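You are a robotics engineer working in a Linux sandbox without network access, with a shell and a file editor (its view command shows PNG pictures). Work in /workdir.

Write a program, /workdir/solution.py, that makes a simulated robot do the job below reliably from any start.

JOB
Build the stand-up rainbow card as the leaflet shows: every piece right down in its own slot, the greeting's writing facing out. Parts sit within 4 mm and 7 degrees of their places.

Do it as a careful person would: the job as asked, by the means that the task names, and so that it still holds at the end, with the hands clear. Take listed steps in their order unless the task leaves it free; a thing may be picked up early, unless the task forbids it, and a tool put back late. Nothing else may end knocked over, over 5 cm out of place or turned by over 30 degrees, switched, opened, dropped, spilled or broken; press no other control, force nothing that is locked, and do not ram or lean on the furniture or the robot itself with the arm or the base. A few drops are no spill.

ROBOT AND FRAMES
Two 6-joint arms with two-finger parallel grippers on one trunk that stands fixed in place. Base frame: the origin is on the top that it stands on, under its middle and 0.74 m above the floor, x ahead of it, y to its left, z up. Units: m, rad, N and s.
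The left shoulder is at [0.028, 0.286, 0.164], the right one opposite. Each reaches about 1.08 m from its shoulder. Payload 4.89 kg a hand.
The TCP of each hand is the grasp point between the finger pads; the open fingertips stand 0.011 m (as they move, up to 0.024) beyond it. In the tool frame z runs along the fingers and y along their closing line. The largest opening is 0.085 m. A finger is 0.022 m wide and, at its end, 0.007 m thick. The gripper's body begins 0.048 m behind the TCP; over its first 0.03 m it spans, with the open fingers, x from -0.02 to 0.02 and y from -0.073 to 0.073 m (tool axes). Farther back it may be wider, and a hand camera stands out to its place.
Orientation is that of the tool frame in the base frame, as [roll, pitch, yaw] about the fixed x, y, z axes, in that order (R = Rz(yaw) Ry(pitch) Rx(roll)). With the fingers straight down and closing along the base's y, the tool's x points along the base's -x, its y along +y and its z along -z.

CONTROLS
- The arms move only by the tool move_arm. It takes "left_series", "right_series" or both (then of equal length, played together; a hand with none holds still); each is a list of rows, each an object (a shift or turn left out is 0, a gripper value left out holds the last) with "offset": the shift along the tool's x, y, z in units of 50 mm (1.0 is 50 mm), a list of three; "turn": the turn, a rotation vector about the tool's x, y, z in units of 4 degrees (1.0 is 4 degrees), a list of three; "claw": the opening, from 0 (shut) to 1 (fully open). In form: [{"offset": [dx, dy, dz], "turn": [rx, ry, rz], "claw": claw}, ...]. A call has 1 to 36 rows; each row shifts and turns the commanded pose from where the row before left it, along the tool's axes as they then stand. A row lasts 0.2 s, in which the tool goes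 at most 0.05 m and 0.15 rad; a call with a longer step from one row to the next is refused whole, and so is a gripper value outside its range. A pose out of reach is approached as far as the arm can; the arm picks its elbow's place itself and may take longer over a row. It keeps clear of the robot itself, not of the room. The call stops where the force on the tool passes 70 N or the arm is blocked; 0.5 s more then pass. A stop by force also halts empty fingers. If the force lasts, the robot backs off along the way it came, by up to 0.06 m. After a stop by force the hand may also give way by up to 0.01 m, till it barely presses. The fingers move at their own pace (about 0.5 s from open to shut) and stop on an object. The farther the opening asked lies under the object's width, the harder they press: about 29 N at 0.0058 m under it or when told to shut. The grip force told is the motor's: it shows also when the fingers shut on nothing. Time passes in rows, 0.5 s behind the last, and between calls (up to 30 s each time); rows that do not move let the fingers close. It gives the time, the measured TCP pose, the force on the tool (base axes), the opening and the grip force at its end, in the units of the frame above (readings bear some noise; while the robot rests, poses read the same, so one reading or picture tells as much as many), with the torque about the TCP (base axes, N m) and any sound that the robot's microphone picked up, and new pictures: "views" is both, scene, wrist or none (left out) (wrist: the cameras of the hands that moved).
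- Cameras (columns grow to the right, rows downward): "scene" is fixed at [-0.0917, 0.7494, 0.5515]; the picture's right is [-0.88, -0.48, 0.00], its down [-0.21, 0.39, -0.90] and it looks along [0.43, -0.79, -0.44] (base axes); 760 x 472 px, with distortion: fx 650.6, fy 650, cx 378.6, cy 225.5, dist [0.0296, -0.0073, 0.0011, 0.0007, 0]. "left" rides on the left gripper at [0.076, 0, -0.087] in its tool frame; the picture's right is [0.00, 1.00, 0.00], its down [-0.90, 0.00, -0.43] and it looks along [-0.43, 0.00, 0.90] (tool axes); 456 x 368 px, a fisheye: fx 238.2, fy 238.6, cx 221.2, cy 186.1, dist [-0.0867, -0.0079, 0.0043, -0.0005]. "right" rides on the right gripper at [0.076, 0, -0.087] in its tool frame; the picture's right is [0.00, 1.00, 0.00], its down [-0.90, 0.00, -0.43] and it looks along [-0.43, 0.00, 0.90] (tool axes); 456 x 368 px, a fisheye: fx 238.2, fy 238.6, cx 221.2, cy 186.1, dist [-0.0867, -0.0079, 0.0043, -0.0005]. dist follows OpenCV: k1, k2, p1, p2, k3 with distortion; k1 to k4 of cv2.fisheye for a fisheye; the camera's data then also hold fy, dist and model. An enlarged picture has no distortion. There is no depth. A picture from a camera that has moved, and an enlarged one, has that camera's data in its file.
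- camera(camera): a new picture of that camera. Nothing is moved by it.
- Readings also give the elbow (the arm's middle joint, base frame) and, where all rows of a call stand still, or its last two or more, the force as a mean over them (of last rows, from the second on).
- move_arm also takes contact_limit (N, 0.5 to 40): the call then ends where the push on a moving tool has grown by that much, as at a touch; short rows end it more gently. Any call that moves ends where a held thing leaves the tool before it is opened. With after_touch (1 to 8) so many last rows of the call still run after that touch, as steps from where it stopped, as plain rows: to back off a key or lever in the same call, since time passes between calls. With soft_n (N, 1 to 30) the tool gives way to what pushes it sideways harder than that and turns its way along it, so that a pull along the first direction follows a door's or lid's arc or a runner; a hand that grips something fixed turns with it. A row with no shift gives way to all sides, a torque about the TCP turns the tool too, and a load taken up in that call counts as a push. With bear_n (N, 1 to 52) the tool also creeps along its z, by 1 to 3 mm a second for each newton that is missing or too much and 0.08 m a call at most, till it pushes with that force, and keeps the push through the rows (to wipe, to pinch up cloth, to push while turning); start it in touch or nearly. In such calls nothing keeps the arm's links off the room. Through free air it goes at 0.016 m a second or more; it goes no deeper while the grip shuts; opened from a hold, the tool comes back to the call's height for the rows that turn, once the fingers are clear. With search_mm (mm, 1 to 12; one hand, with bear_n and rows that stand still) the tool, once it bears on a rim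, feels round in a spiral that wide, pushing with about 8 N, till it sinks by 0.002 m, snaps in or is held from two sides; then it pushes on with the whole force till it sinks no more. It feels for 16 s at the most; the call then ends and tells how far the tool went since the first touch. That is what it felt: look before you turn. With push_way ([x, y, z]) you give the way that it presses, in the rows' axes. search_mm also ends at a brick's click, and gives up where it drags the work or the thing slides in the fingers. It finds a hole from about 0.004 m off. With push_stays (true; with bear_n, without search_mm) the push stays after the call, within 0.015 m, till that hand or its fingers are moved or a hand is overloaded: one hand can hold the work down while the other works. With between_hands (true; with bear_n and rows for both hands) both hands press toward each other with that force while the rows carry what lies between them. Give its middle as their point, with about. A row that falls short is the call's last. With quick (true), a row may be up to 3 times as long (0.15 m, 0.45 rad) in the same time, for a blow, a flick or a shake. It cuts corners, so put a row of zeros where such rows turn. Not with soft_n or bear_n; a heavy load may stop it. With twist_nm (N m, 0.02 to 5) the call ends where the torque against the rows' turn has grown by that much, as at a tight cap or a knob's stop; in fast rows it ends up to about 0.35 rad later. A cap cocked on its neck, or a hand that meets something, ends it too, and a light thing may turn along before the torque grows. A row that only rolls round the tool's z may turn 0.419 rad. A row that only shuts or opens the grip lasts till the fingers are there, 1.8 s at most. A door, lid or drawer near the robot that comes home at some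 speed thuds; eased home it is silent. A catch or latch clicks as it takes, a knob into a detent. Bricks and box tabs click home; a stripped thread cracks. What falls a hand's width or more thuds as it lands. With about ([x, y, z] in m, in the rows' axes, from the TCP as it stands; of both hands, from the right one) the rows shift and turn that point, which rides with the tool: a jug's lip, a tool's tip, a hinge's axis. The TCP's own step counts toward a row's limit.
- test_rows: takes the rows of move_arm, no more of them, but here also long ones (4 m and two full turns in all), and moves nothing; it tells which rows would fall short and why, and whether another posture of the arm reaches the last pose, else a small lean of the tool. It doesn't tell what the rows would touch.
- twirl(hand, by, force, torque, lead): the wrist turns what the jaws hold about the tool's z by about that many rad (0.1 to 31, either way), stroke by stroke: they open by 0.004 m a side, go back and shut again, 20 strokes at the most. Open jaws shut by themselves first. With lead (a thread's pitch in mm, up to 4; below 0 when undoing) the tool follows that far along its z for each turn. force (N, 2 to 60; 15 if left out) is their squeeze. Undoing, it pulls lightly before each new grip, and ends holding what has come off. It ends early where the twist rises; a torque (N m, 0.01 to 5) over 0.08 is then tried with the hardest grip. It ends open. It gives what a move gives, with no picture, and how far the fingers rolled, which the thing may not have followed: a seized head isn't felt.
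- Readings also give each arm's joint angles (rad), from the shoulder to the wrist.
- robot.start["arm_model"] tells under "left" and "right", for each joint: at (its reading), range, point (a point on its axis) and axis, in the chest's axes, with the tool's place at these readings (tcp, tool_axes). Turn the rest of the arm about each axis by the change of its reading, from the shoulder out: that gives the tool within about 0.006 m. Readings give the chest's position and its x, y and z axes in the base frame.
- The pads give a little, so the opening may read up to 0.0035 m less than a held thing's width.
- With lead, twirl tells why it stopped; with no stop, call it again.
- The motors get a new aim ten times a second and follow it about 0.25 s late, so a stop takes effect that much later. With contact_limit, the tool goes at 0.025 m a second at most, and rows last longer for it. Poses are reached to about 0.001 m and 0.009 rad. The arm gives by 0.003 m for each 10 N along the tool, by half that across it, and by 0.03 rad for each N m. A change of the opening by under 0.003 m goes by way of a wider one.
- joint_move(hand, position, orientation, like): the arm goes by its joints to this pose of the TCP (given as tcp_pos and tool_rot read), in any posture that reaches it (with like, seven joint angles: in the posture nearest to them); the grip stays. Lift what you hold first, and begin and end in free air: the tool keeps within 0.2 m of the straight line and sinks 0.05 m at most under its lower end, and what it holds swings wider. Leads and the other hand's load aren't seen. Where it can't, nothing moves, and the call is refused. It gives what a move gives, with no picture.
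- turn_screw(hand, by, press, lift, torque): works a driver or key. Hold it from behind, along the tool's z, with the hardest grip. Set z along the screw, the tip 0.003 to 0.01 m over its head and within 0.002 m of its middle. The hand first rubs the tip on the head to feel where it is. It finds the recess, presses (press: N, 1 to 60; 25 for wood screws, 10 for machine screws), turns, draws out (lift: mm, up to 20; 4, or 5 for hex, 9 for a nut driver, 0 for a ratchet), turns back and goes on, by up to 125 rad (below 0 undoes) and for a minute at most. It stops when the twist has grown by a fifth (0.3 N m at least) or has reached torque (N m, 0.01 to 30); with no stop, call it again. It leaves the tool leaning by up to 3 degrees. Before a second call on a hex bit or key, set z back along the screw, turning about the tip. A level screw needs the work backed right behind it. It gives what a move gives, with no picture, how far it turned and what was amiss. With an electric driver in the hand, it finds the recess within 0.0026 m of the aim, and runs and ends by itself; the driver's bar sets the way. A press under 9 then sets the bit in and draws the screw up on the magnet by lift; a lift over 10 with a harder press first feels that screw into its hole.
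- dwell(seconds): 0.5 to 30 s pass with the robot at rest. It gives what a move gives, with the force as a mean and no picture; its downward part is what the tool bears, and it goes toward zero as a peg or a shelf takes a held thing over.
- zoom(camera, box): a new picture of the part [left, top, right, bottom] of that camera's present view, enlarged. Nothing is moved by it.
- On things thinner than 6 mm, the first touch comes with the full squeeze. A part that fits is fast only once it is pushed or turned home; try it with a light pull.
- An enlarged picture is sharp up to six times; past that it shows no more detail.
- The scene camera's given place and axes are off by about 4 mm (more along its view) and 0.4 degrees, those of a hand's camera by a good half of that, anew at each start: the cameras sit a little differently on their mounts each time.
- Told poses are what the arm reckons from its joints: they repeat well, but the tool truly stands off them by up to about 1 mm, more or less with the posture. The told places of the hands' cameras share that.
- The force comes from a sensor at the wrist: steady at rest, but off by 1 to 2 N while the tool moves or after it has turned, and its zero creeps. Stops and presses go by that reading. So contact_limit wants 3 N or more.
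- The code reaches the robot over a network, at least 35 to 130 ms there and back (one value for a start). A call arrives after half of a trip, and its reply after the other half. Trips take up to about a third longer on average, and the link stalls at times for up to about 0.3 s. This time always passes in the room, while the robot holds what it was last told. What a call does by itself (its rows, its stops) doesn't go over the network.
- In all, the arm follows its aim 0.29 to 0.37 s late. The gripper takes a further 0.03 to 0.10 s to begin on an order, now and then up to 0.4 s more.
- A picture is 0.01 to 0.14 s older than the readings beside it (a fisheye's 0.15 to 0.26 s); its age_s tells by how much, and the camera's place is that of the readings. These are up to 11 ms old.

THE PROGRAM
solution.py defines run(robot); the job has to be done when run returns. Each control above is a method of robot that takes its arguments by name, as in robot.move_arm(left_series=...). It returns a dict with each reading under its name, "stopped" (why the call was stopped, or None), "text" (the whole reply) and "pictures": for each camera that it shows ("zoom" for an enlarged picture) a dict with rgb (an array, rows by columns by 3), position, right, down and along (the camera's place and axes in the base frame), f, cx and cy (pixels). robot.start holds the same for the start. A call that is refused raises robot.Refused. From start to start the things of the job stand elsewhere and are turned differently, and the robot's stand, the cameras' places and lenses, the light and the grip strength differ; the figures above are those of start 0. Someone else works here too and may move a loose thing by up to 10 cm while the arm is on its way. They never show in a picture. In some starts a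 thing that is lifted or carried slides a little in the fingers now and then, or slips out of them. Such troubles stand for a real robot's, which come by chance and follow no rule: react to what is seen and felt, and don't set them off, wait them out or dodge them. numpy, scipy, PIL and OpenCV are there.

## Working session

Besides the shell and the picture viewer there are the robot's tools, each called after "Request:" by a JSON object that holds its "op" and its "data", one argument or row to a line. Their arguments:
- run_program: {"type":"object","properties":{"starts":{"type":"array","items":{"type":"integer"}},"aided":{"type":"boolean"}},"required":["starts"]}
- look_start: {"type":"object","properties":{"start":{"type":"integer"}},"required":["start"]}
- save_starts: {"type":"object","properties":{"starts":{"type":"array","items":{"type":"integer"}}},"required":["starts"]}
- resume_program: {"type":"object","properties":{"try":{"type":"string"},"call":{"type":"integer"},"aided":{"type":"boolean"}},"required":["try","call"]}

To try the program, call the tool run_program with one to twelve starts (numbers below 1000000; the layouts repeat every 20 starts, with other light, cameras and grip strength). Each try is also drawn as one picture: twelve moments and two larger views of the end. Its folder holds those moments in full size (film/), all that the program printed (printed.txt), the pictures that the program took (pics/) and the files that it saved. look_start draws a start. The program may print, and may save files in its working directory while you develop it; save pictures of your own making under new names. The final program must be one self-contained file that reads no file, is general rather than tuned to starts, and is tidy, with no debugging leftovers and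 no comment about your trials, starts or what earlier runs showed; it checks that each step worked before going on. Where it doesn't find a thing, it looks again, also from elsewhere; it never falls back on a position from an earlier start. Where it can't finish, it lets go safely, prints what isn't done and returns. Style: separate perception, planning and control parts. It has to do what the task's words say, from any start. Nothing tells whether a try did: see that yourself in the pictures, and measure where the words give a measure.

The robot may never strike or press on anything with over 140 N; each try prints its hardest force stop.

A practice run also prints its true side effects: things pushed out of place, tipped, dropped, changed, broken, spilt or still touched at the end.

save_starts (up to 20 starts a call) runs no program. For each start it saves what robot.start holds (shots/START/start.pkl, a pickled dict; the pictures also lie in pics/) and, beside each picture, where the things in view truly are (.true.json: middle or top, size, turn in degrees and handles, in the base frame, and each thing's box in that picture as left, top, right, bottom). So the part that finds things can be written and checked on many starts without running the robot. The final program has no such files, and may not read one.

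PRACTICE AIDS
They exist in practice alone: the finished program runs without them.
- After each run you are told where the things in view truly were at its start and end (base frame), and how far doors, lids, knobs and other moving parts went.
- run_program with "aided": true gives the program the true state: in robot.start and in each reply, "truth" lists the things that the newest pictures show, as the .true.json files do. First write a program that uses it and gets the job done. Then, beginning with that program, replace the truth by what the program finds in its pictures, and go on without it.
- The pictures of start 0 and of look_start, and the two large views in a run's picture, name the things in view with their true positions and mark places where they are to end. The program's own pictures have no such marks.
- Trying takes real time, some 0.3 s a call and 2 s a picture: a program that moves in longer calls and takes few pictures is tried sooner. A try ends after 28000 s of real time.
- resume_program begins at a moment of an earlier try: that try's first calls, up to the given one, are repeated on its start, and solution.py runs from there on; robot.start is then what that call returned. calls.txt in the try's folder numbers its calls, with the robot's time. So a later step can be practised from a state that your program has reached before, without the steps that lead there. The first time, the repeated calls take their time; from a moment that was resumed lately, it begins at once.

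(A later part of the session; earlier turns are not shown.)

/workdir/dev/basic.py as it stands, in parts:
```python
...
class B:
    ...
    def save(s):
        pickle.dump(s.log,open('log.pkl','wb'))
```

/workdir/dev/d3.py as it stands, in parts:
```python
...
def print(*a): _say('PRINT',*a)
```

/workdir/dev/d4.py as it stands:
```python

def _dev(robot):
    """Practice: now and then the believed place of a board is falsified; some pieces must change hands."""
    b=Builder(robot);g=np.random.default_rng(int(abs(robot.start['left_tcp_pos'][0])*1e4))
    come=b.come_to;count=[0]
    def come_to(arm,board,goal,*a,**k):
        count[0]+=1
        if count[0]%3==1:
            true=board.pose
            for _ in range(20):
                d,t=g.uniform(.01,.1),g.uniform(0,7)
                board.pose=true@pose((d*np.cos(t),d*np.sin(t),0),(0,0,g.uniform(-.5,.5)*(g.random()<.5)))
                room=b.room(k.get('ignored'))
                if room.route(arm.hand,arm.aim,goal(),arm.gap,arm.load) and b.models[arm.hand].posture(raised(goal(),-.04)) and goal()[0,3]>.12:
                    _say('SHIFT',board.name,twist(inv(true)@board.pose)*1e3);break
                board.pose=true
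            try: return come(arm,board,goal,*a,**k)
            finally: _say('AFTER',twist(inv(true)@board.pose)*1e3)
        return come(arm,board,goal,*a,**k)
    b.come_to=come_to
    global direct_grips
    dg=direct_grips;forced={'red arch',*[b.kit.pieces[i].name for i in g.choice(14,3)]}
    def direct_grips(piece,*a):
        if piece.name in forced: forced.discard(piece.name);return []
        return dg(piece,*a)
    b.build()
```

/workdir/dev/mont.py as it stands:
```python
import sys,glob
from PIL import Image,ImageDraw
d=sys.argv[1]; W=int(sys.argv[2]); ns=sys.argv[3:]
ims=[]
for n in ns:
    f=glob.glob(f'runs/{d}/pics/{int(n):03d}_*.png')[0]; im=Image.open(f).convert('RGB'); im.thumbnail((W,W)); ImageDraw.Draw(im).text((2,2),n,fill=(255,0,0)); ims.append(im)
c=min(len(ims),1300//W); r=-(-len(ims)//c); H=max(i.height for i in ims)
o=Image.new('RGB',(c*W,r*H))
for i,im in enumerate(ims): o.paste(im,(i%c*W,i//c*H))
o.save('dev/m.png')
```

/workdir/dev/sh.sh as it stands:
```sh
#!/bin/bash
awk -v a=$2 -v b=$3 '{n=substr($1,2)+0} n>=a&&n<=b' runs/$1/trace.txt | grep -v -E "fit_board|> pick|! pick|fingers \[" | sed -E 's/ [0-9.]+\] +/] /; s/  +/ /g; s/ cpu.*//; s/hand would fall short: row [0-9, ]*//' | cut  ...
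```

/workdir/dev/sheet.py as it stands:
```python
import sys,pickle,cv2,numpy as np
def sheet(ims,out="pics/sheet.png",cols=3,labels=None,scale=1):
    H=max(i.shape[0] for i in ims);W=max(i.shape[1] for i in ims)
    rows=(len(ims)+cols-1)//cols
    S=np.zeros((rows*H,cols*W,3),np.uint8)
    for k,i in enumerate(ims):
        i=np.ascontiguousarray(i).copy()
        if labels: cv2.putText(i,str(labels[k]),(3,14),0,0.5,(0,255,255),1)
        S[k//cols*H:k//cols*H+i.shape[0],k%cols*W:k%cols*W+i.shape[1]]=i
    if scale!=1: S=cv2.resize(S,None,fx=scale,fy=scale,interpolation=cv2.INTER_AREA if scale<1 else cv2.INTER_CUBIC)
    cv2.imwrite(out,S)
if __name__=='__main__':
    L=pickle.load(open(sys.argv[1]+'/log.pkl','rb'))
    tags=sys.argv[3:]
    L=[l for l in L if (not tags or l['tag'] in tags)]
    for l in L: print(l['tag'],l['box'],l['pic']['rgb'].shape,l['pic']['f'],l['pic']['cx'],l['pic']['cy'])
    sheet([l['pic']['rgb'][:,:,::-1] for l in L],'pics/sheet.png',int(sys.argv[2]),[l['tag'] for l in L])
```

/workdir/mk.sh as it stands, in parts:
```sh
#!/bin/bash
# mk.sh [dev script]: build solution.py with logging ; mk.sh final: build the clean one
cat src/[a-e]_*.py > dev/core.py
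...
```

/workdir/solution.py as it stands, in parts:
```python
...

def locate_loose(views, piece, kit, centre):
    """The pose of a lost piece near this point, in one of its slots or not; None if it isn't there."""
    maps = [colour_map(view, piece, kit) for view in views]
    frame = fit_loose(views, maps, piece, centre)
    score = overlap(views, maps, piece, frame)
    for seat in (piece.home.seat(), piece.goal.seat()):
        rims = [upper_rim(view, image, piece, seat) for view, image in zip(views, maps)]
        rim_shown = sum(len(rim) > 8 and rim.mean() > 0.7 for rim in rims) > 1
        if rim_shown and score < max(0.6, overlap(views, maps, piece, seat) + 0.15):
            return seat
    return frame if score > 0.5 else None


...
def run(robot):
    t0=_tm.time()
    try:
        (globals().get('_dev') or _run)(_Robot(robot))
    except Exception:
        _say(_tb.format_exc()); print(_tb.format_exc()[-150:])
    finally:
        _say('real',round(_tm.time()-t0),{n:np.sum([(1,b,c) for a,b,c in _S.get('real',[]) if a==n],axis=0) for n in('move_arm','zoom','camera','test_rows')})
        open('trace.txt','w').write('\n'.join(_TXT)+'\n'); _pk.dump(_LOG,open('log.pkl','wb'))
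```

```bash
cd /workdir && cat src/c_plan.py
```

```text
# ======================================================================================
# Planning
# ======================================================================================

FINGERS_DOWN = pose(turn=(np.pi, 0, 0))
PICK_GAP = 12 * MM
RELEASE_GAP = 7 * MM
RELEASE_SWING = 18 * MM
LIFT_OUT = SLOT_DEPTH + 10 * MM
LOOSE_PLAY = 14 * MM
LOOSE_APPROACH = 35 * MM
MEETING_POINT = (0.36, 0, 0.40)


def looking_down(position, yaw=np.pi):
    return pose(position, (0, 0, yaw)) @ FINGERS_DOWN


def line(start, end, step=45 * MM):
    """Poses from just after the start to the end, each within one row of the one before."""
    change = twist(inv(start) @ end)
    count = int(max(np.linalg.norm(change[:3]) / step, np.linalg.norm(change[3:]) / (3 * step))) + 1
    return [start @ pose(change[:3] * k / count, change[3:] * k / count) for k in range(1, count + 1)]


def ending_at(path, goal):
    return path and path + line(path[-1], goal)


def chain(start, end, radius, count):
    """A row of spheres (x, y, z, radius)."""
    return np.c_[np.linspace(start, end, count), np.full(count, radius)]


def prism_clearance(prisms, spheres):
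    """The least distance between any of the prisms and any of the spheres, in the prisms' frame."""
    if not len(spheres):
        return np.inf
    x, y, z, radius = spheres.T[:, :, None]
    x0, x1, z0, z1, y0, y1 = prisms.T
    slope = (y1 - y0) / (z1 - z0)
    side = (np.abs(y) - y0 - slope * (np.clip(z, z0, z1) - z0)) / np.hypot(1, slope)
    beyond = np.array([np.maximum(x0 - x, x - x1), side, np.maximum(z0 - z, z - z1)])
    distance = np.linalg.norm(np.maximum(beyond, 0), axis=0) + np.minimum(beyond.max(axis=0), 0)
    return (distance - radius).min()


def sphere_clearance(first, second):
    return (cdist(first[:, :3], second[:, :3]) - first[:, 3:] - second[:, 3]).min()


def seen_from(frame, spheres):
    return np.c_[apply(inv(frame), spheres[:, :3]), spheres[:, 3]]


def hand_outline(tool, gap):
    """Points along the hand's edges, as spheres without size."""
    x0, x1, z0, z1, y0, y1 = gripper_prisms(gap).T
    points = np.vstack([np.c_[x, side * (y0 + share * (y1 - y0)), z0 + share * (z1 - z0)]
                        for x in (x0, x1) for side in (-1, 0, 1) for share in (0, 1)])
    return np.c_[apply(tool, points), np.zeros(len(points))]


@dataclass
class Posture:
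    """An arm at one tool pose: its last joint's angle, and its links as spheres."""
    roll: float
    upper: np.ndarray
    lower: np.ndarray
    hand: np.ndarray

    def spheres(self):
        """The parts that move."""
        return np.vstack([self.upper[5:], self.lower, self.hand])


class Kinematics:
    """One arm in its usual posture: elbow up, shoulder toward the robot's middle."""

    def __init__(self, model, chest):
        points, axes = np.array(model["point"]) + chest, np.array(model["axis"])

        def length(first, second):
            return np.linalg.norm(np.cross(points[second] - points[first], axes[1]))

        self.origin = points[0]
        self.side = np.sign(self.origin[1])
        self.offset = abs((points[5] - points[0]) @ axes[1])
        self.upper_arm, self.forearm = length(1, 3), length(3, 4)
        self.wrist, self.tool_length = np.abs(axes[5:] @ (model["tcp"] + chest - points[5]))
        self.bend_range = model["range"][3]
        self.roll_limit = model["range"][6][1]
        self.column = chain(self.origin - (0, 0, 0.13), self.origin, 0.066, 4)

    def posture(self, tool):
        """None if the pose is out of reach."""
        up, along, tcp = np.array([0, 0, 1.0]), tool[:3, 2], tool[:3, 3]
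        centre = tcp - self.tool_length * along
        x, y, _ = centre - self.origin
        if np.hypot(x, y) < self.offset + 0.03:
            return None
        heading = np.arctan2(y, x) + self.side * np.arcsin(self.offset / np.hypot(x, y))
        ahead = np.array([np.cos(heading), np.sin(heading), 0])
        inward = self.side * np.cross(ahead, up)
        forward = self.side * np.cross(inward, along)
        if np.linalg.norm(forward) < 0.25:
            return None
        forward = unit(forward)
        knee = centre - self.wrist * forward
        end = knee - self.offset * inward
        span = np.linalg.norm(end - self.origin)
        a, b = self.upper_arm, self.forearm
        bend = np.arccos(np.clip((span ** 2 - a ** 2 - b ** 2) / (2 * a * b), -1, 1))
        if not self.bend_range[0] + 0.25 < bend < self.bend_range[1] - 0.1:
            return None
        rise = (np.arctan2((end - self.origin) @ up, (end - self.origin) @ ahead)
                + np.arctan2(b * np.sin(bend), a + b * np.cos(bend)))
        elbow = self.origin + a * (np.cos(rise) * ahead + np.sin(rise) * up)
        upper = [self.column,
                 chain(self.origin + 0.04 * inward, self.origin + 0.16 * inward, 0.062, 4),
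                 chain(self.origin + 0.138 * inward, elbow + 0.138 * inward, 0.052, 12),
                 chain(elbow + 0.02 * inward, elbow + 0.15 * inward, 0.062, 4)]
        lower = [chain(elbow, end, 0.044, 12),
                 chain(end - 0.02 * inward, knee, 0.044, 5),
                 chain(knee - 0.02 * forward, centre, 0.044, 4),
                 chain(centre - 0.02 * along, centre + 0.08 * along, 0.044, 4)]
        hand = np.c_[apply(tool, [(0, 0, 0), (0, 0, -0.08), (0.07, 0, -0.1)]), (0.03, 0.07, 0.035)]
        roll = np.arctan2(np.cross(-forward, tool[:3, 0]) @ along, -forward @ tool[:3, 0])
        return Posture(roll, np.vstack(upper), np.vstack(lower), hand)

    def reaches(self, path):
        postures = [self.posture(tool) for tool in path]
        return all(postures) and np.abs(np.unwrap([each.roll for each in postures])).max() < self.roll_limit

    def sweep(self, start, end):
        """Poses on an arc about the shoulder, turning the way that the wrist can; None if none."""
        def polar(tool):
            x, y, z = tool[:3, 3] - self.origin
            lean = np.cross((0, 0, -1), tool[:3, 2])
            lean = unit(lean) * np.arctan2(np.linalg.norm(lean), -tool[2, 2])
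            upright = pose(turn=-lean) @ tool
            bearing = self.side * (wrapped(self.side * np.arctan2(y, x) - 0.5) + 0.5)
            return np.r_[np.hypot(x, y), bearing, z, np.arctan2(upright[1, 0], upright[0, 0]), lean]

        def tool_at(radius, bearing, z, yaw, *lean):
            position = self.origin + (radius * np.cos(bearing), radius * np.sin(bearing), z)
            return pose(position, lean) @ looking_down((0, 0, 0), yaw)

        first, last = polar(start), polar(end)
        short_turn = wrapped(last[3] - first[3])
        for turn in (short_turn, short_turn - np.copysign(2 * np.pi, short_turn)):
            last[3] = first[3] + turn
            change = last - first
            way = np.linalg.norm(change[:3] * (1, max(first[0], last[0]), 1))
            count = int(max(way / 0.045, (abs(turn) + np.linalg.norm(change[4:])) / 0.14)) + 1
            path = [tool_at(*values) for values in np.linspace(first, last, count + 1)[1:]]
            if self.reaches(path):
                return path
        return None

    def parking(self, heading, height):
        """A pose out of the way, with the arm turned outward by this angle."""
        turn = pose(self.origin * (1, 1, 0), (0, 0, self.side * heading))
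        return turn @ looking_down((0.36, -self.side * self.offset, height))


class Surroundings:
    """What an arm has to keep clear of: boards, standing pieces, the leaflet and the trunk."""

    def __init__(self, kit, arms, ignored=None):
        self.arms, self.leaflet = arms, kit.leaflet
        self.trunk = np.vstack([chain((-0.1, 0, 0.085), (0.035, 0, 0.085), 0.035, 6),
                                chain((-0.01, 0, 0.02), (-0.01, 0, 0.05), 0.05, 2),
                                chain((-0.01, 0, 0.1), (-0.19, 0, 0.9), 0.022, 30)])
        things, self.top = [], BOARD_HEIGHT
        for piece in kit.standing():
            if piece is not ignored:
                sway = THICKNESS / 2 + 0.008 * piece.points[:, 2]
                things.append(np.c_[apply(piece.slot.seat(), piece.points), sway])
                self.top = max(self.top, things[-1][:, 2].max())
        for board in kit.boards:
            steps = [np.linspace(-half, half, 12) for half in board.size / 2 - 0.008]
            grid = [(x, y, -BOARD_HEIGHT / 2) for x, y in itertools.product(*steps)]
            things.append(np.c_[apply(board.pose, grid), np.full(len(grid), BOARD_HEIGHT / 2)])
        self.things = np.vstack(things)
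        self.tree = cKDTree(self.things[:, :3])

    def _room_clearance(self, spheres):
        """To the table, and to the leaflet, which leans back from behind the racks."""
        x, _, z, radius = seen_from(self.leaflet, spheres).T
        slope = z * np.sin(LEAFLET_LEAN) - x * np.cos(LEAFLET_LEAN)
        return (np.minimum(np.maximum(slope, z - LEAFLET_HEIGHT), z) - radius).min()

    def clearance(self, hand, tool, gap, load=None):
        """The room to spare at this tool pose; `load` is a held piece with its pose on the tool."""
        posture = self.arms[hand].posture(tool)
        if posture is None or abs(posture.roll) > self.arms[hand].roll_limit - 0.045:
            return -np.inf
        robot = np.vstack([self.trunk, self.arms[OTHER[hand]].column])
        bulky = np.vstack([robot, posture.upper]) + (0, 0, 0, 6 * MM)
        links = np.vstack([posture.upper[4:], posture.lower])
        near = np.vstack([self.things[self.tree.query_ball_point(apply(tool, (0, 0, -0.06)), 0.14)], bulky])
        spare = [prism_clearance(gripper_prisms(gap), seen_from(tool, near)),
                 sphere_clearance(links, robot) - 10 * MM,
                 sphere_clearance(posture.lower[-12:], posture.upper) - 3 * MM,
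                 (self.tree.query(links[:, :3])[0] - links[:, 3]).min() - 8 * MM,
                 self._room_clearance(np.vstack([links, hand_outline(tool, gap)]))]
        if load:
            piece, hold = load
            body = np.c_[apply(tool @ hold, piece.points), np.full(len(piece.points), 4 * MM)]
            spare += [self.tree.query(body[:, :3])[0].min() - 7 * MM,
                      sphere_clearance(body, bulky), self._room_clearance(body)]
        return min(spare)

    def headroom(self, hand, tool, gap):
        """The least room to spare on the way straight down to this tool pose."""
        return min(self.clearance(hand, raised(tool, lift), gap) for lift in (0, 0.012, 0.025, 0.045, 0.07))

    def release_height(self, hand, tool):
        """How far above this pose the fingers, which spring wide as they let go, miss the neighbours."""
        return next((lift for lift in (0, 3 * MM, 6 * MM)
                     if self.clearance(hand, raised(tool, lift), RELEASE_SWING) > -MM), 0)

    def is_free(self, hand, path, gap, load=None, margin=0.0):
        return all(self.clearance(hand, tool, gap, load) > margin for tool in path)

    def viewpoint(self, hand, point, offset, roll):
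        """A free pose, fingers down and wrist at this angle, with the point near that tool offset."""
        for shift in (0, 0.03, -0.03, 0.06, 0.09, 0.12):
            spot = looking_down(point + (shift, 0, offset[2]))
            posture = self.arms[hand].posture(spot)
            if posture:
                spot = spot @ pose(turn=(0, 0, roll - posture.roll)) @ pose((-offset[0], -offset[1], 0))
                if self.is_free(hand, [spot, raised(spot, 0.06)], PICK_GAP, margin=10 * MM):
                    return spot
        return None

    def openness(self, points):
        """For each point, the level distance to the nearest thing, the robot or the leaflet."""
        solid = np.vstack([self.things, self.trunk[:8]] + [arm.column + (0, 0, 0, 0.06) for arm in self.arms.values()])
        around = (cdist(points[:, :2], solid[:, :2]) - solid[:, 3]).min(axis=1)
        return np.minimum(around, -apply(inv(self.leaflet), points)[:, 0])

    def table_spots(self, hand, tool, gap, load):
        """Poses, turned like this one, that hold the load just over the table; the most open first."""
        body = apply(tool @ load[1], load[0].points)
        low, high = self.things[:, :2].min(axis=0), self.things[:, :2].max(axis=0)
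        places = itertools.product(np.linspace(0.1, high[0], 12), np.linspace(low[1], high[1], 20))
        shifts = [np.r_[place - body[:, :2].mean(axis=0), 25 * MM - body[:, 2].min()] for place in places]
        for shift in sorted(shifts, key=lambda shift: -self.openness(body[::6] + shift).min())[:30]:
            spot = pose(shift) @ tool
            if self.is_free(hand, line(raised(spot, 0.15), spot), gap, load):
                yield spot

    def routes(self, hand, start, goal, gap, load=None):
        """Free paths up from the start and across to above the goal, the highest first."""
        def lifts(tool):
            lowest = hand_outline(tool, gap)[:, 2].min()
            if load:
                lowest = min(lowest, apply(tool @ load[1], load[0].points)[:, 2].min())
            heights = np.unique(np.maximum(np.arange(self.top + 0.03, 0.04, -0.035) - lowest, 0))
            return [height for height in heights if self.arms[hand].reaches(line(tool, raised(tool, height)))]

        for leaving, arriving in sorted(itertools.product(lifts(start) or [0], lifts(goal)), key=sum, reverse=True):
            up, over = raised(start, leaving), raised(goal, arriving)
            across = self.arms[hand].sweep(up, over)
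            if across and self.is_free(hand, across, gap, load, 4 * MM):
                yield line(start, up) + across

    def route(self, *task, choice=0):
        return next(itertools.islice(self.routes(*task), choice, None), None)

    def arm_clearance(self, hand, path, other_path):
        """The least distance between the two arms, over all poses of both paths."""
        first, second = ([posture.spheres() for posture in map(self.arms[side].posture, poses) if posture]
                         for side, poses in ((hand, path), (OTHER[hand], other_path)))
        return sphere_clearance(np.vstack(first), np.vstack(second)) if first and second else np.inf

    def parking_spots(self, hand, other_path, spare):
        """Poses at which this hand's arm is that far from the other one's path."""
        spots = [self.arms[hand].parking(heading * DEG, height)
                 for heading in (10, 40, 75, -15, 110, 165) for height in (0.42, 0.62)]
        return [spot for spot in spots if self.arm_clearance(hand, [spot], other_path) > spare]


@dataclass(eq=False)
class Grip:
    """A way to hold a piece: a hand, the tool's pose in the piece's frame and the width held."""
    hand: str
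    on_piece: np.ndarray
    width: float = THICKNESS


def face_grips(pinches):
    return [Grip(hand, pose((x, 0, z), (0, lean, 0)) @ looking_down((0, 0, FINGERTIP), yaw))
            for hand, (x, z, lean), yaw in itertools.product(HANDS, pinches, (0, np.pi))]


def loose_grips(piece):
    """Further grips for a fallen piece: on its faces all round the rim, and on its edges."""
    points, normals = piece.rim(max(piece.height / 4, 15 * MM))
    tips = points - 14 * MM * normals
    grips = face_grips(np.c_[tips[:, 0], tips[:, 2], np.arctan2(normals[:, 0], normals[:, 2])])
    for hand, (x, z, turn, width), side in itertools.product(HANDS, piece.necks, (90, -90)):
        underside = pose((x, 0, z), (0, turn, 0)) @ pose(turn=(side * DEG, 0, 0)) @ pose((0, 0, -THICKNESS / 2))
        for yaw, lean in itertools.product((90, -90), (0, 20, -20)):
            tip = underside @ looking_down((0, 0, 0), yaw * DEG) @ pose(turn=(0, lean * DEG, 0))
            grips.append(Grip(hand, tip @ pose((11 * MM * np.sign(lean), 0, -fingertip(width))), width))
    return grips


def awkwardness(tool, spare):
    """Grows with the hand's lean and the lack of room; infinite if the hand doesn't fit."""
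    if spare <= 0:
        return np.inf
    return (np.arccos(np.clip(-tool[2, 2], -1, 1)) / (21 * DEG)) ** 2 + max(0.0, 1.5 - spare / (2.5 * MM))


def taking_cost(piece, grip, room):
    tool = piece.pose @ grip.on_piece
    if piece.slot:
        return awkwardness(tool, room.headroom(grip.hand, tool, PICK_GAP))
    if tool[2, 2] > -0.3:
        return np.inf
    gap = grip.width + LOOSE_PLAY
    spare = [room.clearance(grip.hand, backed_off(tool, distance * MM), gap) for distance in (4, 18)]
    return awkwardness(tool, min(*spare, room.headroom(grip.hand, backed_off(tool, LOOSE_APPROACH), gap)))


def placing_cost(piece, grip, room):
    tool = piece.goal.seat() @ grip.on_piece
    off_centre = abs(apply(grip.on_piece, (0, 0, FINGERTIP))[0]) / piece.half_width
    return awkwardness(tool, room.headroom(grip.hand, tool, RELEASE_GAP)) + 2 * off_centre


def cheapest_first(options, cost):
    costs = [cost(option) for option in options]
    return [options[k] for k in np.argsort(costs, kind="stable") if np.isfinite(costs[k])]


def placing_grips(piece, room):
    return cheapest_first(face_grips(piece.pinches), lambda grip: placing_cost(piece, grip, room))


def direct_grips(piece, room, last_hand):
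    """The grips that fit both where the piece is and at its goal, best first."""
    near_hand = "left" if piece.pose[1, 3] > piece.goal.seat()[1, 3] else "right"
    return cheapest_first(placing_grips(piece, room),
                          lambda grip: taking_cost(piece, grip, room) + placing_cost(piece, grip, room)
                          + (grip.hand != near_hand) + 0.5 * (grip.hand != last_hand))


def meeting_pose(*grips):
    """A piece's pose in front of the robot at which each of its two hands leans to its own side."""
    left, right = (grip.on_piece for grip in sorted(grips, key=lambda grip: grip.hand))
    across = unit(backed_off(left, 0.15)[:3, 3] - backed_off(right, 0.15)[:3, 3])
    ahead = unit(np.cross(left[:3, 2] + right[:3, 2], across))
    middle = np.eye(4)
    middle[:3] = np.c_[ahead, across, np.cross(ahead, across), (left[:3, 3] + right[:3, 3]) / 2]
    return pose(MEETING_POINT) @ inv(middle)


def receiving_grips(giving, candidates, room):
    """Those of the grips with which the other hand can take the piece over, best first."""
    def cost(grip):
        hand = seen_from(giving.on_piece, hand_outline(grip.on_piece, grip.width + 2 * LOOSE_PLAY))
        other = seen_from(grip.on_piece, hand_outline(giving.on_piece, giving.width + LOOSE_PLAY))
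        spare = min(prism_clearance(gripper_prisms(giving.width + LOOSE_PLAY), hand),
                    prism_clearance(gripper_prisms(grip.width + 2 * LOOSE_PLAY), other))
        if spare < 4 * MM:
            return np.inf
        meeting = meeting_pose(giving, grip)
        tools = {each.hand: meeting @ each.on_piece for each in (giving, grip)}
        if not all(room.is_free(hand, line(backed_off(tool, 0.18), tool), PICK_GAP) for hand, tool in tools.items()):
            return np.inf
        wrists = sphere_clearance(*(room.arms[hand].posture(tool).lower for hand, tool in tools.items()))
        return 10 * MM / min(spare, 20 * MM) + 0.1 / min(wrists, 0.15) if wrists > 0.05 else np.inf

    return cheapest_first([grip for grip in candidates if grip.hand != giving.hand], cost)


def relay_grips(piece, room):
    """The grips that can take a piece; first those from which the other hand can best take it over."""
    def cost(grip):
        return taking_cost(piece, grip, room)

    candidates = face_grips(piece.pinches) + ([] if piece.slot else loose_grips(piece))
    placing = placing_grips(piece, room)
    return cheapest_first(cheapest_first(candidates, cost)[:24],
                          lambda grip: cost(grip) + 3 / (0.2 + len(receiving_grips(grip, placing, room))))
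```

```bash
cd /workdir && bash dev/sh.sh 028_start215 270 300 150; ls runs/027_start2321/pics/*.png | tail -42 | xargs -n1 basename | tr '\n' ' '
```

```text
[270] move l 7 8 [374.7 545.8 87.1] F [-0.3, -0.1, -0.6] gap 0.0029 30.7 
[270] pick orange arch -> left
[270] > place left card base
[272] move l 17 [221.1 258.2 262.6] F [0.31, -0.69, -0.16] gap 0.0029 30.3 
[273] edge_on [ 0. -0. 0. 0. 0. -0.]
[274] move l 11 [223.2 257. 99.4] F [0.66, -0.26, -0.44] gap 0.0029 30.5 
[276] move l 9 3.5 [222. 259.4 81. ] F [0.18, -0.36, 0.13] gap 0.0029 31.3 
[276] align -> True
[277] move l 5 4 [222.1 259.5 76.7] F [-0.39, 0.46, -0.48] gap 0.0029 31.2 
[278] move l 6 8 [221.9 259.1 73.8] F [-0.23, -0.33, -0.12] gap 0.0029 30.9 
[279] move l 6 6 [221.8 259.4 66.3] F [0.24, 0.42, 0.32] gap 0.0029 31.0 
[279] insert -> 0.0028
[279] > let_go left card base 0.0028
[280] move l 3 [221.8 259.4 66.3] F [-0.03, 0.46, 0.42] gap 0.0072 0.0 
[281] move l 12 [221.8 259.4 156.9] F [0.1, 0.68, 0.03] gap 0.0072 0.1 
[282] > press_down left orange arch
[283] move l 8 [162.2 201.6 155.6] F [0.19, 0.34, -0.06] gap 0.0 26.7 
[284] move l 11 6 [162.3 201.8 146.1] F [0.18, -0.54, 0.14] gap 0.0 26.6 
[285] move l 17 6 [162.3 201.8 146.1] F [-0.03, 0.09, 0.13] gap 0.0 26.3 
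[286] move l 3 [162.6 200.9 155.7] F [0.05, 0.73, -0.05] gap 0.0 27.1 
[287] move l 11 14 [162.2 201.4 147. ] F [-0.04, -0.73, 0.25] gap 0.0 27.5 
[288] move l 3 [161.7 201.4 155.1] F [-0.44, -1.01, 0.07] gap 0.0 26.5 
[288] ! press_down Trouble('it was not felt to be right down')
[288] ! let_go Trouble('it was not felt to be right down')
[288] ! place Trouble('it was not felt to be right down')
[288] > press_again orange arch
[291] move l 10 [159.7 197.7 228.6] F [1.3, 0.0, 1.51] gap 0.0081 0.0 
[293] move l 7 [158.8 198.7 155.6] F [1.04, -0.79, 1.24] gap 0.0081 0.0 
[294] > press_down left orange arch
[295] move l 4 [158. 199.2 153.4] F [0.78, -1.03, 1.49] gap 0.0 28.7 
[296] move l 11 6 [158.5 199.1 137. ] F [-0.24, 0.2, 0.97] gap 0.0 28.6 
[297] move l 11 6 [158.8 198.8 134.2] F [0.5, 0.3, 0.6] gap 0.0 28.9 stopped in row 8 (left hand): TOUCH
[298] move l 4 [157.6 200. 152.9] F [0.46, 0.26, -0.88] gap 0.0 29.4 
[299] choose_grip red arch -> (Grip(left x-99 side-1.0 lean40 w3), True)

325_zoom.png 328_zoom.png 330_zoom.png 341_zoom.png 349_zoom.png 351_zoom.png 359_zoom.png 361_zoom.png 371_zoom.png 381_zoom.png 383_zoom.png 390_zoom.png 392_zoom.png 400_zoom.png 404_zoom.png 406_zoom.png 413_zoom.png 415_zoom.png 423_zoom.png 431_zoom.png 433_zoom.png 441_zoom.png 443_zoom.png 451_left.png 452_right.png 455_zoom.png 458_zoom.png 462_zoom.png 493_zoom.png 498_zoom.png 500_zoom.png 509_zoom.png 517_zoom.png 519_zoom.png 525_zoom.png 527_zoom.png 536_zoom.png 546_zoom.png 548_zoom.png 554_zoom.png 556_zoom.png 568_zoom.png 
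```

```bash
cd /workdir && python3 dev/mont.py 027_start2321 320 404 406 431 433 441 443 455 458 462 493 498 500
```

```text
(no output)
```

View /workdir/dev/m.png

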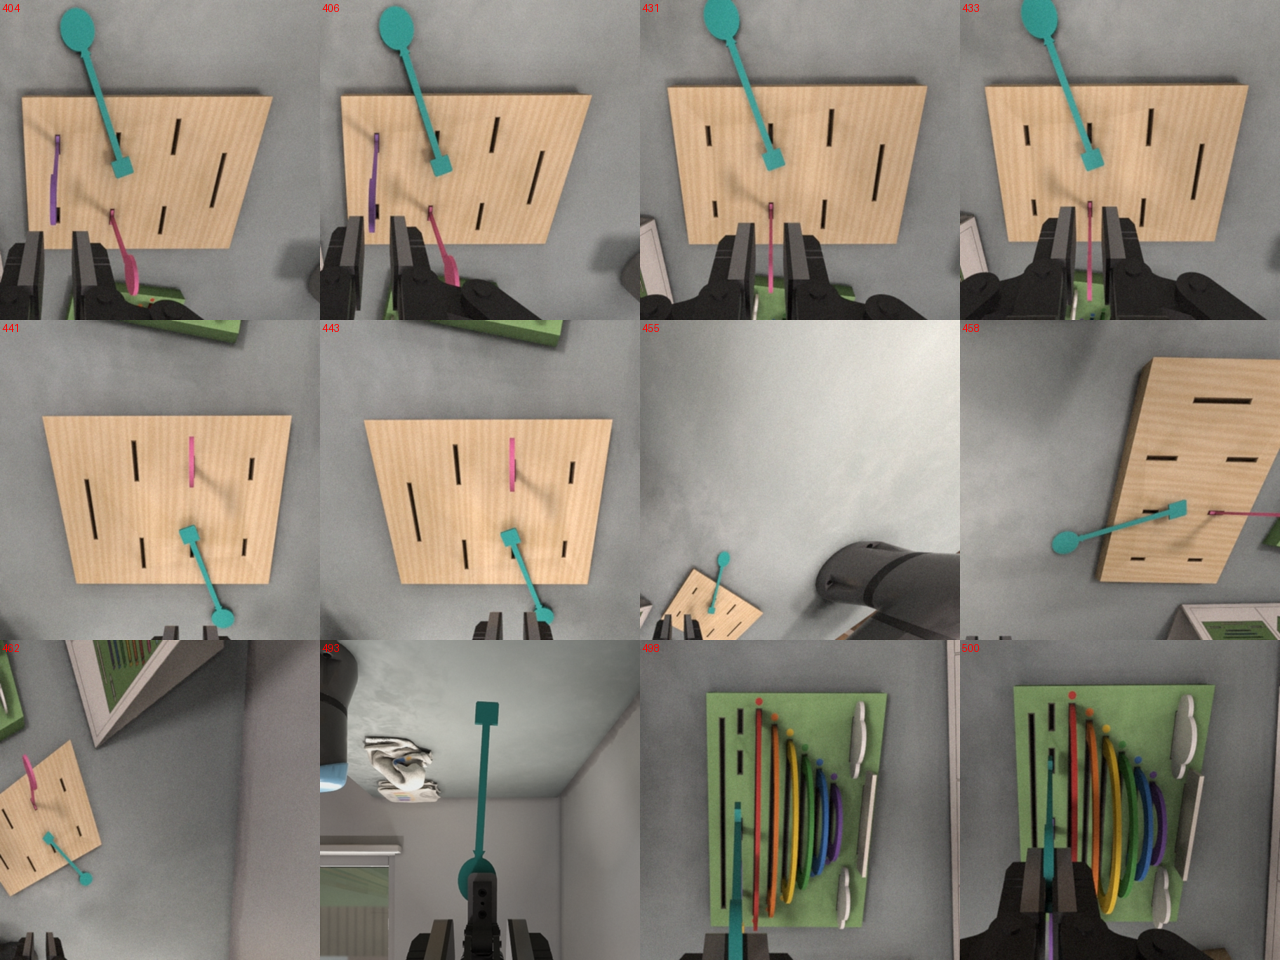

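```bash
cd /workdir && ls runs/027_start2321/pics/*.png | sed -n 24,62p | xargs -n1 basename | tr '\n' ' '; ls runs/027_start2321/film; sed -n 88,150p runs/027_start2321/calls.txt | awk '{printf "%s:%s:%s ", $1,$2,substr($4,1,4)}'
```

```text
060_zoom.png 073_zoom.png 077_zoom.png 078_zoom.png 083_zoom.png 085_zoom.png 093_zoom.png 095_zoom.png 106_zoom.png 115_zoom.png 118_zoom.png 129_left.png 130_right.png 134_zoom.png 137_zoom.png 140_zoom.png 166_zoom.png 169_zoom.png 171_zoom.png 180_zoom.png 187_zoom.png 189_zoom.png 196_zoom.png 198_zoom.png 208_zoom.png 212_zoom.png 214_zoom.png 221_zoom.png 223_zoom.png 231_zoom.png 239_zoom.png 247_zoom.png 249_zoom.png 256_zoom.png 258_zoom.png 266_zoom.png 277_zoom.png 279_zoom.png 285_zoom.png 00_0s.png
01_45s.png
02_72s.png
03_115s.png
04_166s.png
05_210s.png
06_306s.png
07_383s.png
08_540s.png
09_749s.png
10_831s.png
11_943s.png
88:155.5:move 89:157.5:move 90:159.0:move 91:159.6:test 92:159.7:test 93:162.9:move 94:163.0:zoom 95:165.8:move 96:165.8:zoom 97:168.6:move 98:170.1:move 99:172.2:move 100:172.3:test 101:175.2:move 102:175.2:test 103:178.3:move 104:178.4:test 105:180.9:move 106:180.9:came 107:181.0:came 108:181.3:test 109:186.8:move 110:186.9:zoom 111:186.9:test 112:191.7:move 113:191.7:zoom 114:191.8:test 115:196.5:move 116:196.5:zoom 117:199.2:test 118:199.2:test 119:204.9:move 120:207.2:move 121:209.8:move 122:212.3:move 123:214.4:move 124:214.6:test 125:218.1:move 126:218.2:test 127:223.9:move 128:223.9:test 129:225.7:move 130:228.6:move 131:230.1:move 132:232.4:move 133:234.3:move 134:234.3:test 135:237.4:move 136:237.5:test 137:239.4:move 138:239.4:zoom 139:239.9:test 140:243.6:move 141:243.6:zoom 142:246.6:move 143:246.7:zoom 144:249.5:move 145:251.2:move 146:253.3:move 147:255.2:move 148:257.1:move 149:258.4:move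 150:260.3:move 
```

View /workdir/runs/027_start2321/film.png

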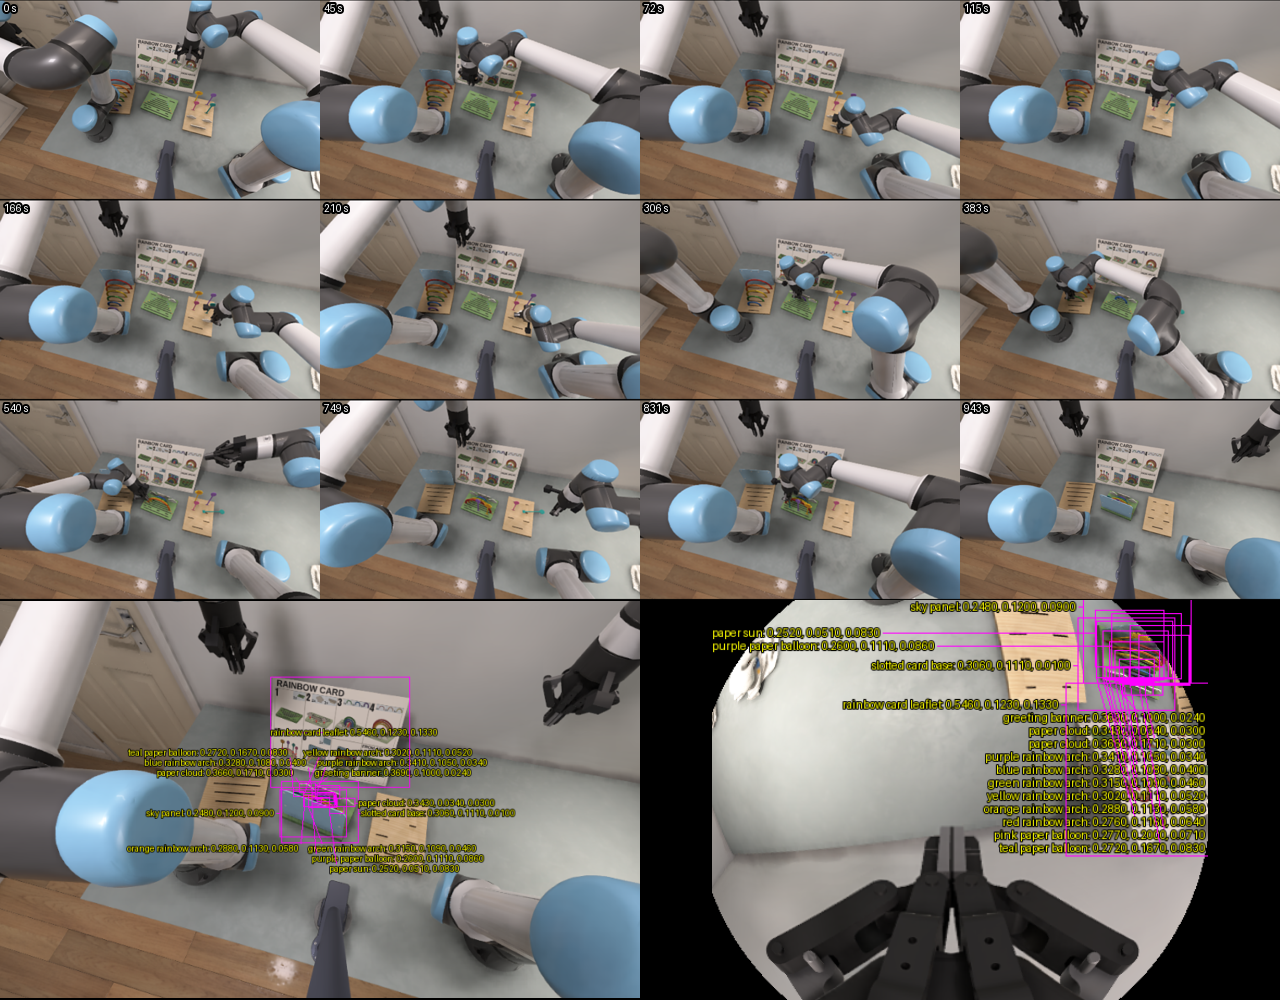

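```bash
cd /workdir && python3 - <<'E'
from PIL import Image
d='runs/027_start2321/'
ims=[Image.open(d+f).convert('RGB') for f in ('pics/134_zoom.png','pics/137_zoom.png','pics/140_zoom.png','pics/166_zoom.png')]
for i in ims: i.thumbnail((320,320))
f=Image.open(d+'film/05_210s.png').convert('RGB'); print(f.size); W,H=f.size
g=Image.open(d+'film/06_306s.png').convert('RGB')
box=(int(.5*W),int(.38*H),int(.82*W),int(.8*H))
o=Image.new('RGB',(1280,780))
for k,i in enumerate(ims): o.paste(i,(320*k,0))
o.paste(f.crop(box).resize((600,460),Image.LANCZOS),(0,320)); o.paste(g.crop(box).resize((600,460),Image.LANCZOS),(640,320)); o.save('dev/m.png')
E
```

```text
(640, 400)
```

View /workdir/dev/m.png

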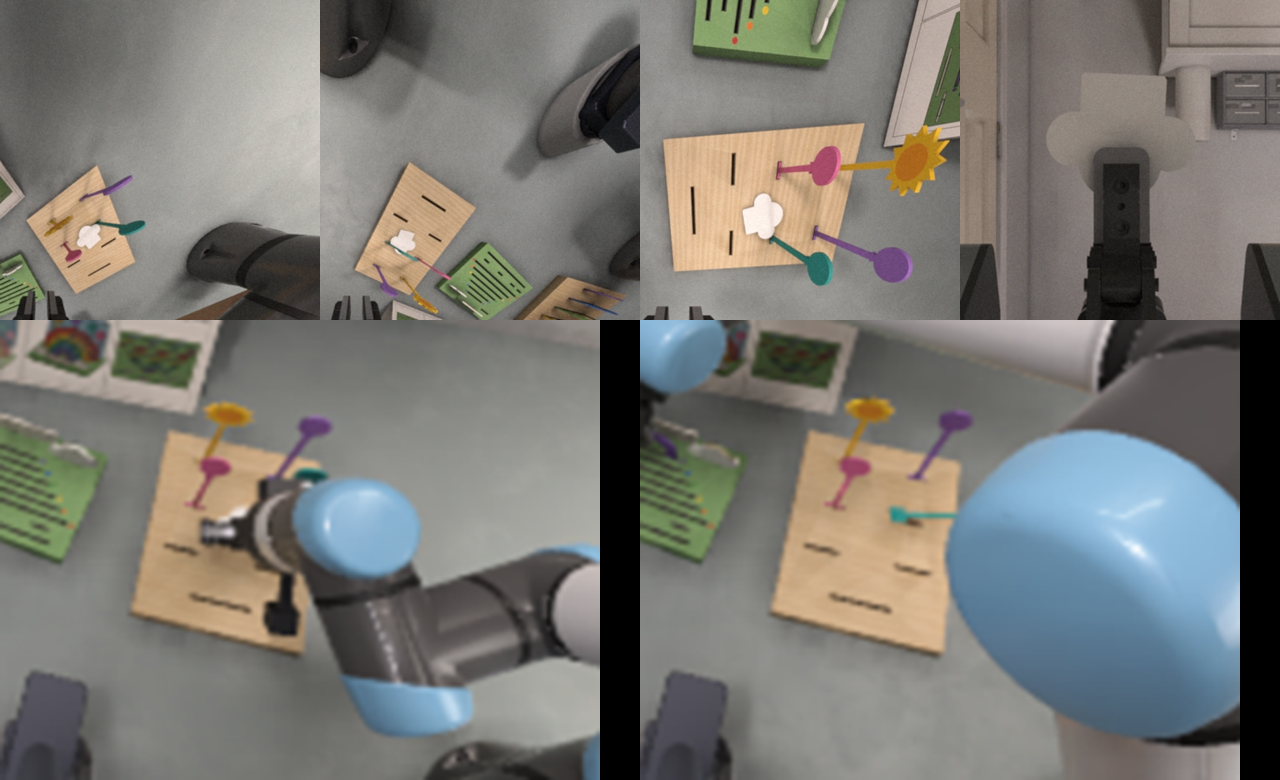

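```bash
cd /workdir && cat dev/lg.py | head -50; cat dev/ed.py; cat > dev/slips.py <<'E'
import glob,re,sys
for f in sorted(glob.glob('runs/*/trace.txt')):
    if int(f[5:8])<int(sys.argv[1]): continue
    src=open(f.replace('trace.txt','solution.py')).read()
    L=open(f).read().split('\n'); piece=None;last=-9
    for i,l in enumerate(L):
        m=re.search(r'> pick (.*?) Grip',l)
        if m: piece=m.group(1)
        m=re.match(r'\[(\d+) ([\d.]+)\]\s+pick .* -> ',l)
        if m: n0,t0=int(m.group(1)),float(m.group(2)); p0=re.search(r'\[([^\]]*)\] F',L[i-1][10:])
        if 'slipped' in l and i-last>3:
            last=i
            n,t=re.match(r'\[(\d+) ([\d.]+)\]',l).groups()
            land=next((re.sub(r'\s+',' ',x.split('->')[1].split('cpu')[0]) for x in L[i:i+200] if 'locate_loose' in x and 'None' not in x),'')
            land=re.sub(r'\.\d*','',land)
            print(f[5:-10].replace('_start',':'),'D' if 'def _dev' in src else '',piece,l.split('!')[1].split()[0],'+%d'%(int(n)-n0),re.sub(r'\s+',' ',re.sub(r'\.\d*','',p0.group(1))) if p0 else '',land)
E
python3 dev/slips.py 3 | head -50
```

```text
import glob,json,pickle,sys,os
from core import *
import core
from sheet import sheet
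np.set_printoptions(suppress=True,linewidth=220,precision=2)
class Run:
    def __init__(s,name):
        a,_,b=str(name).partition(":");s.dir=glob.glob(f"runs/{int(a):03d}_start{b or chr(42)}")[0]
        s.log=pickle.load(open(s.dir+'/log.pkl','rb'))
        s.calls={l[1]:l for l in s.log if l[0]=='call'}
        files=sorted((f for f in glob.glob(s.dir+'/pics/*.png') if not os.path.basename(f).startswith('000')),key=lambda f:int(os.path.basename(f).split('_')[0]))
        ns=[n for n,l in s.calls.items() if l[2] in('zoom','camera')]
        s.files=dict(zip(ns[::-1],files[::-1]))
    def pic(s,n):
        p=json.load(open(s.files[n][:-4]+'.json'));p['rgb']=cv2.imread(s.files[n])[:,:,::-1];return p
    def view(s,rec):
        v=View(s.pic(rec[1]),rec[2],rec[3],rec[4],rec[5]);v.call=rec[1];v.held=rec[6] if len(rec)>6 else [];return v
    def fn(s,name): return [l for l in s.log if l[0]=='fn' and l[2]==name]
    def kit(s,rec):
        k=Kit()
        for p,w in zip(k.pieces,rec[1]): p.slot=w and getattr(p,w)
        for b,f in zip(k.boards,rec[2]): b.pose=f
        return k
def bgr(view,scale=1,gamma=1):
    im=(255*(np.clip(view.rgb[:,:,::-1],0,255)/255)**(1/gamma)).astype(np.uint8)
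    return np.ascontiguousarray(cv2.resize(im,None,fx=scale,fy=scale,interpolation=cv2.INTER_CUBIC))
def dots(im,view,pts,col=(255,0,255),scale=1):
    for u,v in (view.project(pts)+.5)*scale-.5:
        if 0<=u<im.shape[1]-1 and 0<=v<im.shape[0]-1: im[int(round(v)),int(round(u))]=col
def draw_board(im,view,board,frame,pieces=(),scale=1):
    dots(im,view,apply(frame,board_edges(board,apply(inv(frame),view.eye))[0]),(255,0,255),scale)
    for p in pieces:
        if p.slot and p.slot.board is board:
            for y in (-1.5e-3,1.5e-3): dots(im,view,apply(frame@pose((p.slot.x,p.slot.y+y,-SLOT_DEPTH)),p.rim(2e-3)[0]),(255,255,0),scale)
def topview(view,frame,half=(.125,.135),res=.0005,step=10,z=0):
    xs=np.arange(-half[0],half[0],res);ys=np.arange(half[1],-half[1],-res)
    X,Y=np.meshgrid(xs,ys);im=np.nan_to_num(sample(view.rgb,view.project(apply(frame,np.dstack([X,Y,0*X+z])))))
    im=np.ascontiguousarray(np.clip(im,0,255).astype(np.uint8)[:,:,::-1]);ov=im.copy()
    if step:
        for v in np.arange(-300,300,step):
            i=int(round((v/1e3-xs[0])/res));j=int(round((ys[0]-v/1e3)/res))
            cv2.line(ov,(i,0),(i,2000),(255,255,0),1);cv2.line(ov,(0,j),(2000,j),(255,255,0),1)
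        im=cv2.addWeighted(im,.85,ov,.15,0)
        for v in np.arange(-300,300,step*2):
            i=int(round((v/1e3-xs[0])/res));j=int(round((ys[0]-v/1e3)/res))
            cv2.putText(im,str(v),(i,10),0,.35,(0,255,255));cv2.putText(im,str(v),(0,j),0,.35,(0,255,255))
    return im
class F:
    def __init__(s,n):
        import glob; s.p=(glob.glob(f'/workdir/src/{n}_*.py') or [n])[0]; s.s=open(s.p).read()
    def rep(s,a,b):
        assert s.s.count(a)==1,(s.s.count(a),a); s.s=s.s.replace(a,b); return s
    def between(s,a,b,new):
        i=s.s.index(a); j=s.s.index(b,i) if b else len(s.s); s.s=s.s[:i]+new+s.s[j:]; return s
    def __enter__(s): return s
    def __exit__(s,t,*a):
        if t is None: open(s.p,'w').write(s.s)
018:5  None place +2 370 265 86 
019:5   purple balloon place +2  430 -220 195  
020:26   pink balloon place +2  365 -154 165 
021:16   green arch pick +28 271 239 106 
021:16   sun hand_over +4 366 91 48 
021:16   teal balloon hand_over +4 373 88 49 
021:2   teal balloon hand_over +6 426 137 48 
022:16   green arch place +74 361 103 54  [ 388 -118 26 -1471 535 147] 
022:16   yellow arch measure_hold +10 340 240 130  [ 367 73 19 1572 103 105] 
023:23   left cloud place +2  261 -139 77  [ 240 -146 23 1551 -240 -268] 
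023:23   blue arch place +2 222 331 106  [213 52 19 574 268 861] 
023:55   yellow arch pick +26 305 459 118   [ 339 459 3 -0 0 -1568] 
023:55   sky panel pick +25 364 -3 165  [ 440 474 20 466 486 1504] 
024:39 D  purple arch place +30 238 349 93  [ 318 97 20 1193 1275 1230] 
028:4323   left cloud place +2  261 -138 76  [ 249 -151 22 1027 -1427 -1487] 
028:4323   left cloud hand_over +6  248 -150 66  [ 316 -103 23 1566 318 307] 
028:4323   green arch place +4 256 328 118  [ 203 23 18 1029 -1396 -1441] 
```

```bash
cd /workdir && cat dev/d3.py; sed -n 1,60p dev/rand_test.py
```

```text
# practice set-up: pieces are set down askew beside their slots, so that the search and pick-up get exercised
_pick=Builder.pick;_laid=set()
def _pick2(s,piece,grip):
    arm=_pick(s,piece,grip);i=s.kit.pieces.index(piece);seed=int(s.robot.start['right_tcp_pos'][0]*1000)
    if piece in _laid or i==13 or (i+seed)%2: return arm
    _laid.add(piece);rng=np.random.default_rng(seed*20+i);room=s.room();now=arm.aim@arm.hold
    for _ in range(300):
        d=unit(piece.goal.seat()[:3,3]-now[:3,3])*rng.uniform(0,.12)+rng.normal(0,.015,3);d[2]=0
        T=pose(d)@now@pose(turn=(0,0,rng.normal(0,.4)))@pose(turn=(rng.choice((-.2,.2)),0,0))@inv(arm.hold)
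        if not room.is_free(arm.hand,line(raised(T,.15),raised(T,-.004),.01),.02,arm.load) or not room.is_free(arm.hand,[raised(T,-.012)],.02): continue
        if not s.go_to(arm,T): continue
        arm.glide(raised(arm.aim,-.03),step=3*MM,limit=4);piece.lose(arm.tool@arm.hold);arm.release(.012);arm.glide(raised(arm.aim,.06),step=.01)
        raise Trouble('laid')
    return arm
Builder.pick=_pick2
ATTEMPTS=5
import builtins
def print(*a): _say('PRINT',*a)
from plan_test import *
import io
def layout(k):
    if k<20: return truth(k)
    g=np.random.default_rng(k)
    while 1:
        dx=g.choice([0,0,-.05]);y0=np.clip(g.normal(.03,.085),-.15,.22)
        P=[pose((g.uniform(.15,.375+dx),y0+g.uniform(-.05,.05),.019),(0,0,g.uniform(-np.pi,np.pi))),
           pose((.343+dx+g.uniform(-.005,.005),y0+g.uniform(.23,.29),.019),(0,0,g.uniform(-98,-80)*DEG)),
           pose((.345+dx+g.uniform(-.007,.009),y0-g.uniform(.23,.29),.019),(0,0,g.uniform(-98,-80)*DEG))]
        K=Kit();pts=[apply(p,ground_grid((0,0),1,.1,0).reshape(-1,3)*np.r_[b.size/2,0]) for b,p in zip(K.boards,P)]
        if min(cdist(pts[0],pts[1]).min(),cdist(pts[0],pts[2]).min())>.03 and np.linalg.norm(pts[0][:,:2],axis=1).min()>.07 and min(np.linalg.norm(q[:,:2]-(.06,s*.42),axis=1).min() for q in pts for s in(1,-1))>.1: return P
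class Sim:
    def __init__(s,k):
        s.b=b=Builder(R(k%20));s.notes=[];s.rows=0;s.leaf=9
        for bd,p in zip(b.kit.boards,layout(k)): bd.pose=p
        b.kit.leaflet=pose((b.kit.boards[1].pose[0,3]+.155,0,0))
        for h,a in b.arms.items():
            a.aim=a.tool=looking_down((.4,.22*b.models[h].side,.42));a.gap=PICK_GAP
        room=b.room()
        def objection(a,path):
            m=b.models[a.hand]
            P=[m.posture(t) for t in [a.aim]+list(path)]
            if not all(P[1:]): return 'fall short reach'
            if np.abs(np.unwrap([p.roll for p in P if p])).max()>3.05: return 'fall short joint 6'
            if room.arm_clearance(a.hand,path,[b.arms[OTHER[a.hand]].aim])<.013: return 'fall short other arm'
            return ''
        def follow(a,path,gap=None,**k):
            o=objection(a,path)
            if o: s.notes.append('!'+o[11:]);return False
            for t in path:
                p=b.models[a.hand].posture(t);x,_,z,r=np.vstack([p.lower,hand_outline(t,.007)]).T
                s.leaf=min(s.leaf,(np.maximum((room.leaflet[0,3]-x)*np.cos(27*DEG)+z*np.sin(27*DEG),z-.27)-r).min())
            a.aim=a.tool=path[-1];a.gap=a.gap if gap is None else gap;s.rows+=len(path);a.stopped=None;return True
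        Arm.follow=follow;Arm.objection=objection
        Arm.set_gap=lambda a,g:setattr(a,'gap',g or THICKNESS)
        Arm.look_at=lambda *a,**k:1
        Builder.sight=lambda *a,**k:1
        core.fit_edge_on=lambda v,p,f:f;core.fit_face_on=lambda v,p,t,h:(h,1);core.piece_support=lambda *a:1;core.ink_share=lambda *a:.3
        def press(b,a,piece):
            try: PD(b,a,piece)
            except Trouble as e:
                if 'felt' not in str(e): raise
        Builder.press_down=press
        def choose(b,p,t):
            g,d=CG(b,p,t);s.notes.append(f"{g.hand[0]}{abs(np.degrees(np.arcsin(g.on_piece[2,0]))):.0f}"+('' if d else 'RELAY'));return g,d
        Builder.choose_grip=choose
        def ff(b,p): p.found(p.last_known)
        Builder.find_fallen=ff
        core.print=lambda t:s.notes.append('['+t[4:40]+']')
PD,CG=Builder.press_down,Builder.choose_grip
if __name__=='__main__':
    core.ATTEMPTS=3
    for k in range(int(sys.argv[1]),int(sys.argv[2])):
        s=Sim(k);t0=time.time();ok='ok'
        try:
            for p in s.b.kit.pieces: s.b.install(p)
        except Trouble as e: ok='FAIL'
        P=s.b.kit.base.pose
        print(k,ok,'(%.2f %.2f %.0f)'%(P[0,3],P[1,3],np.degrees(twist(P)[5])),'leaf %.0f'%(s.leaf*1e3),*s.notes,round(time.time()-t0),flush=True)
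```

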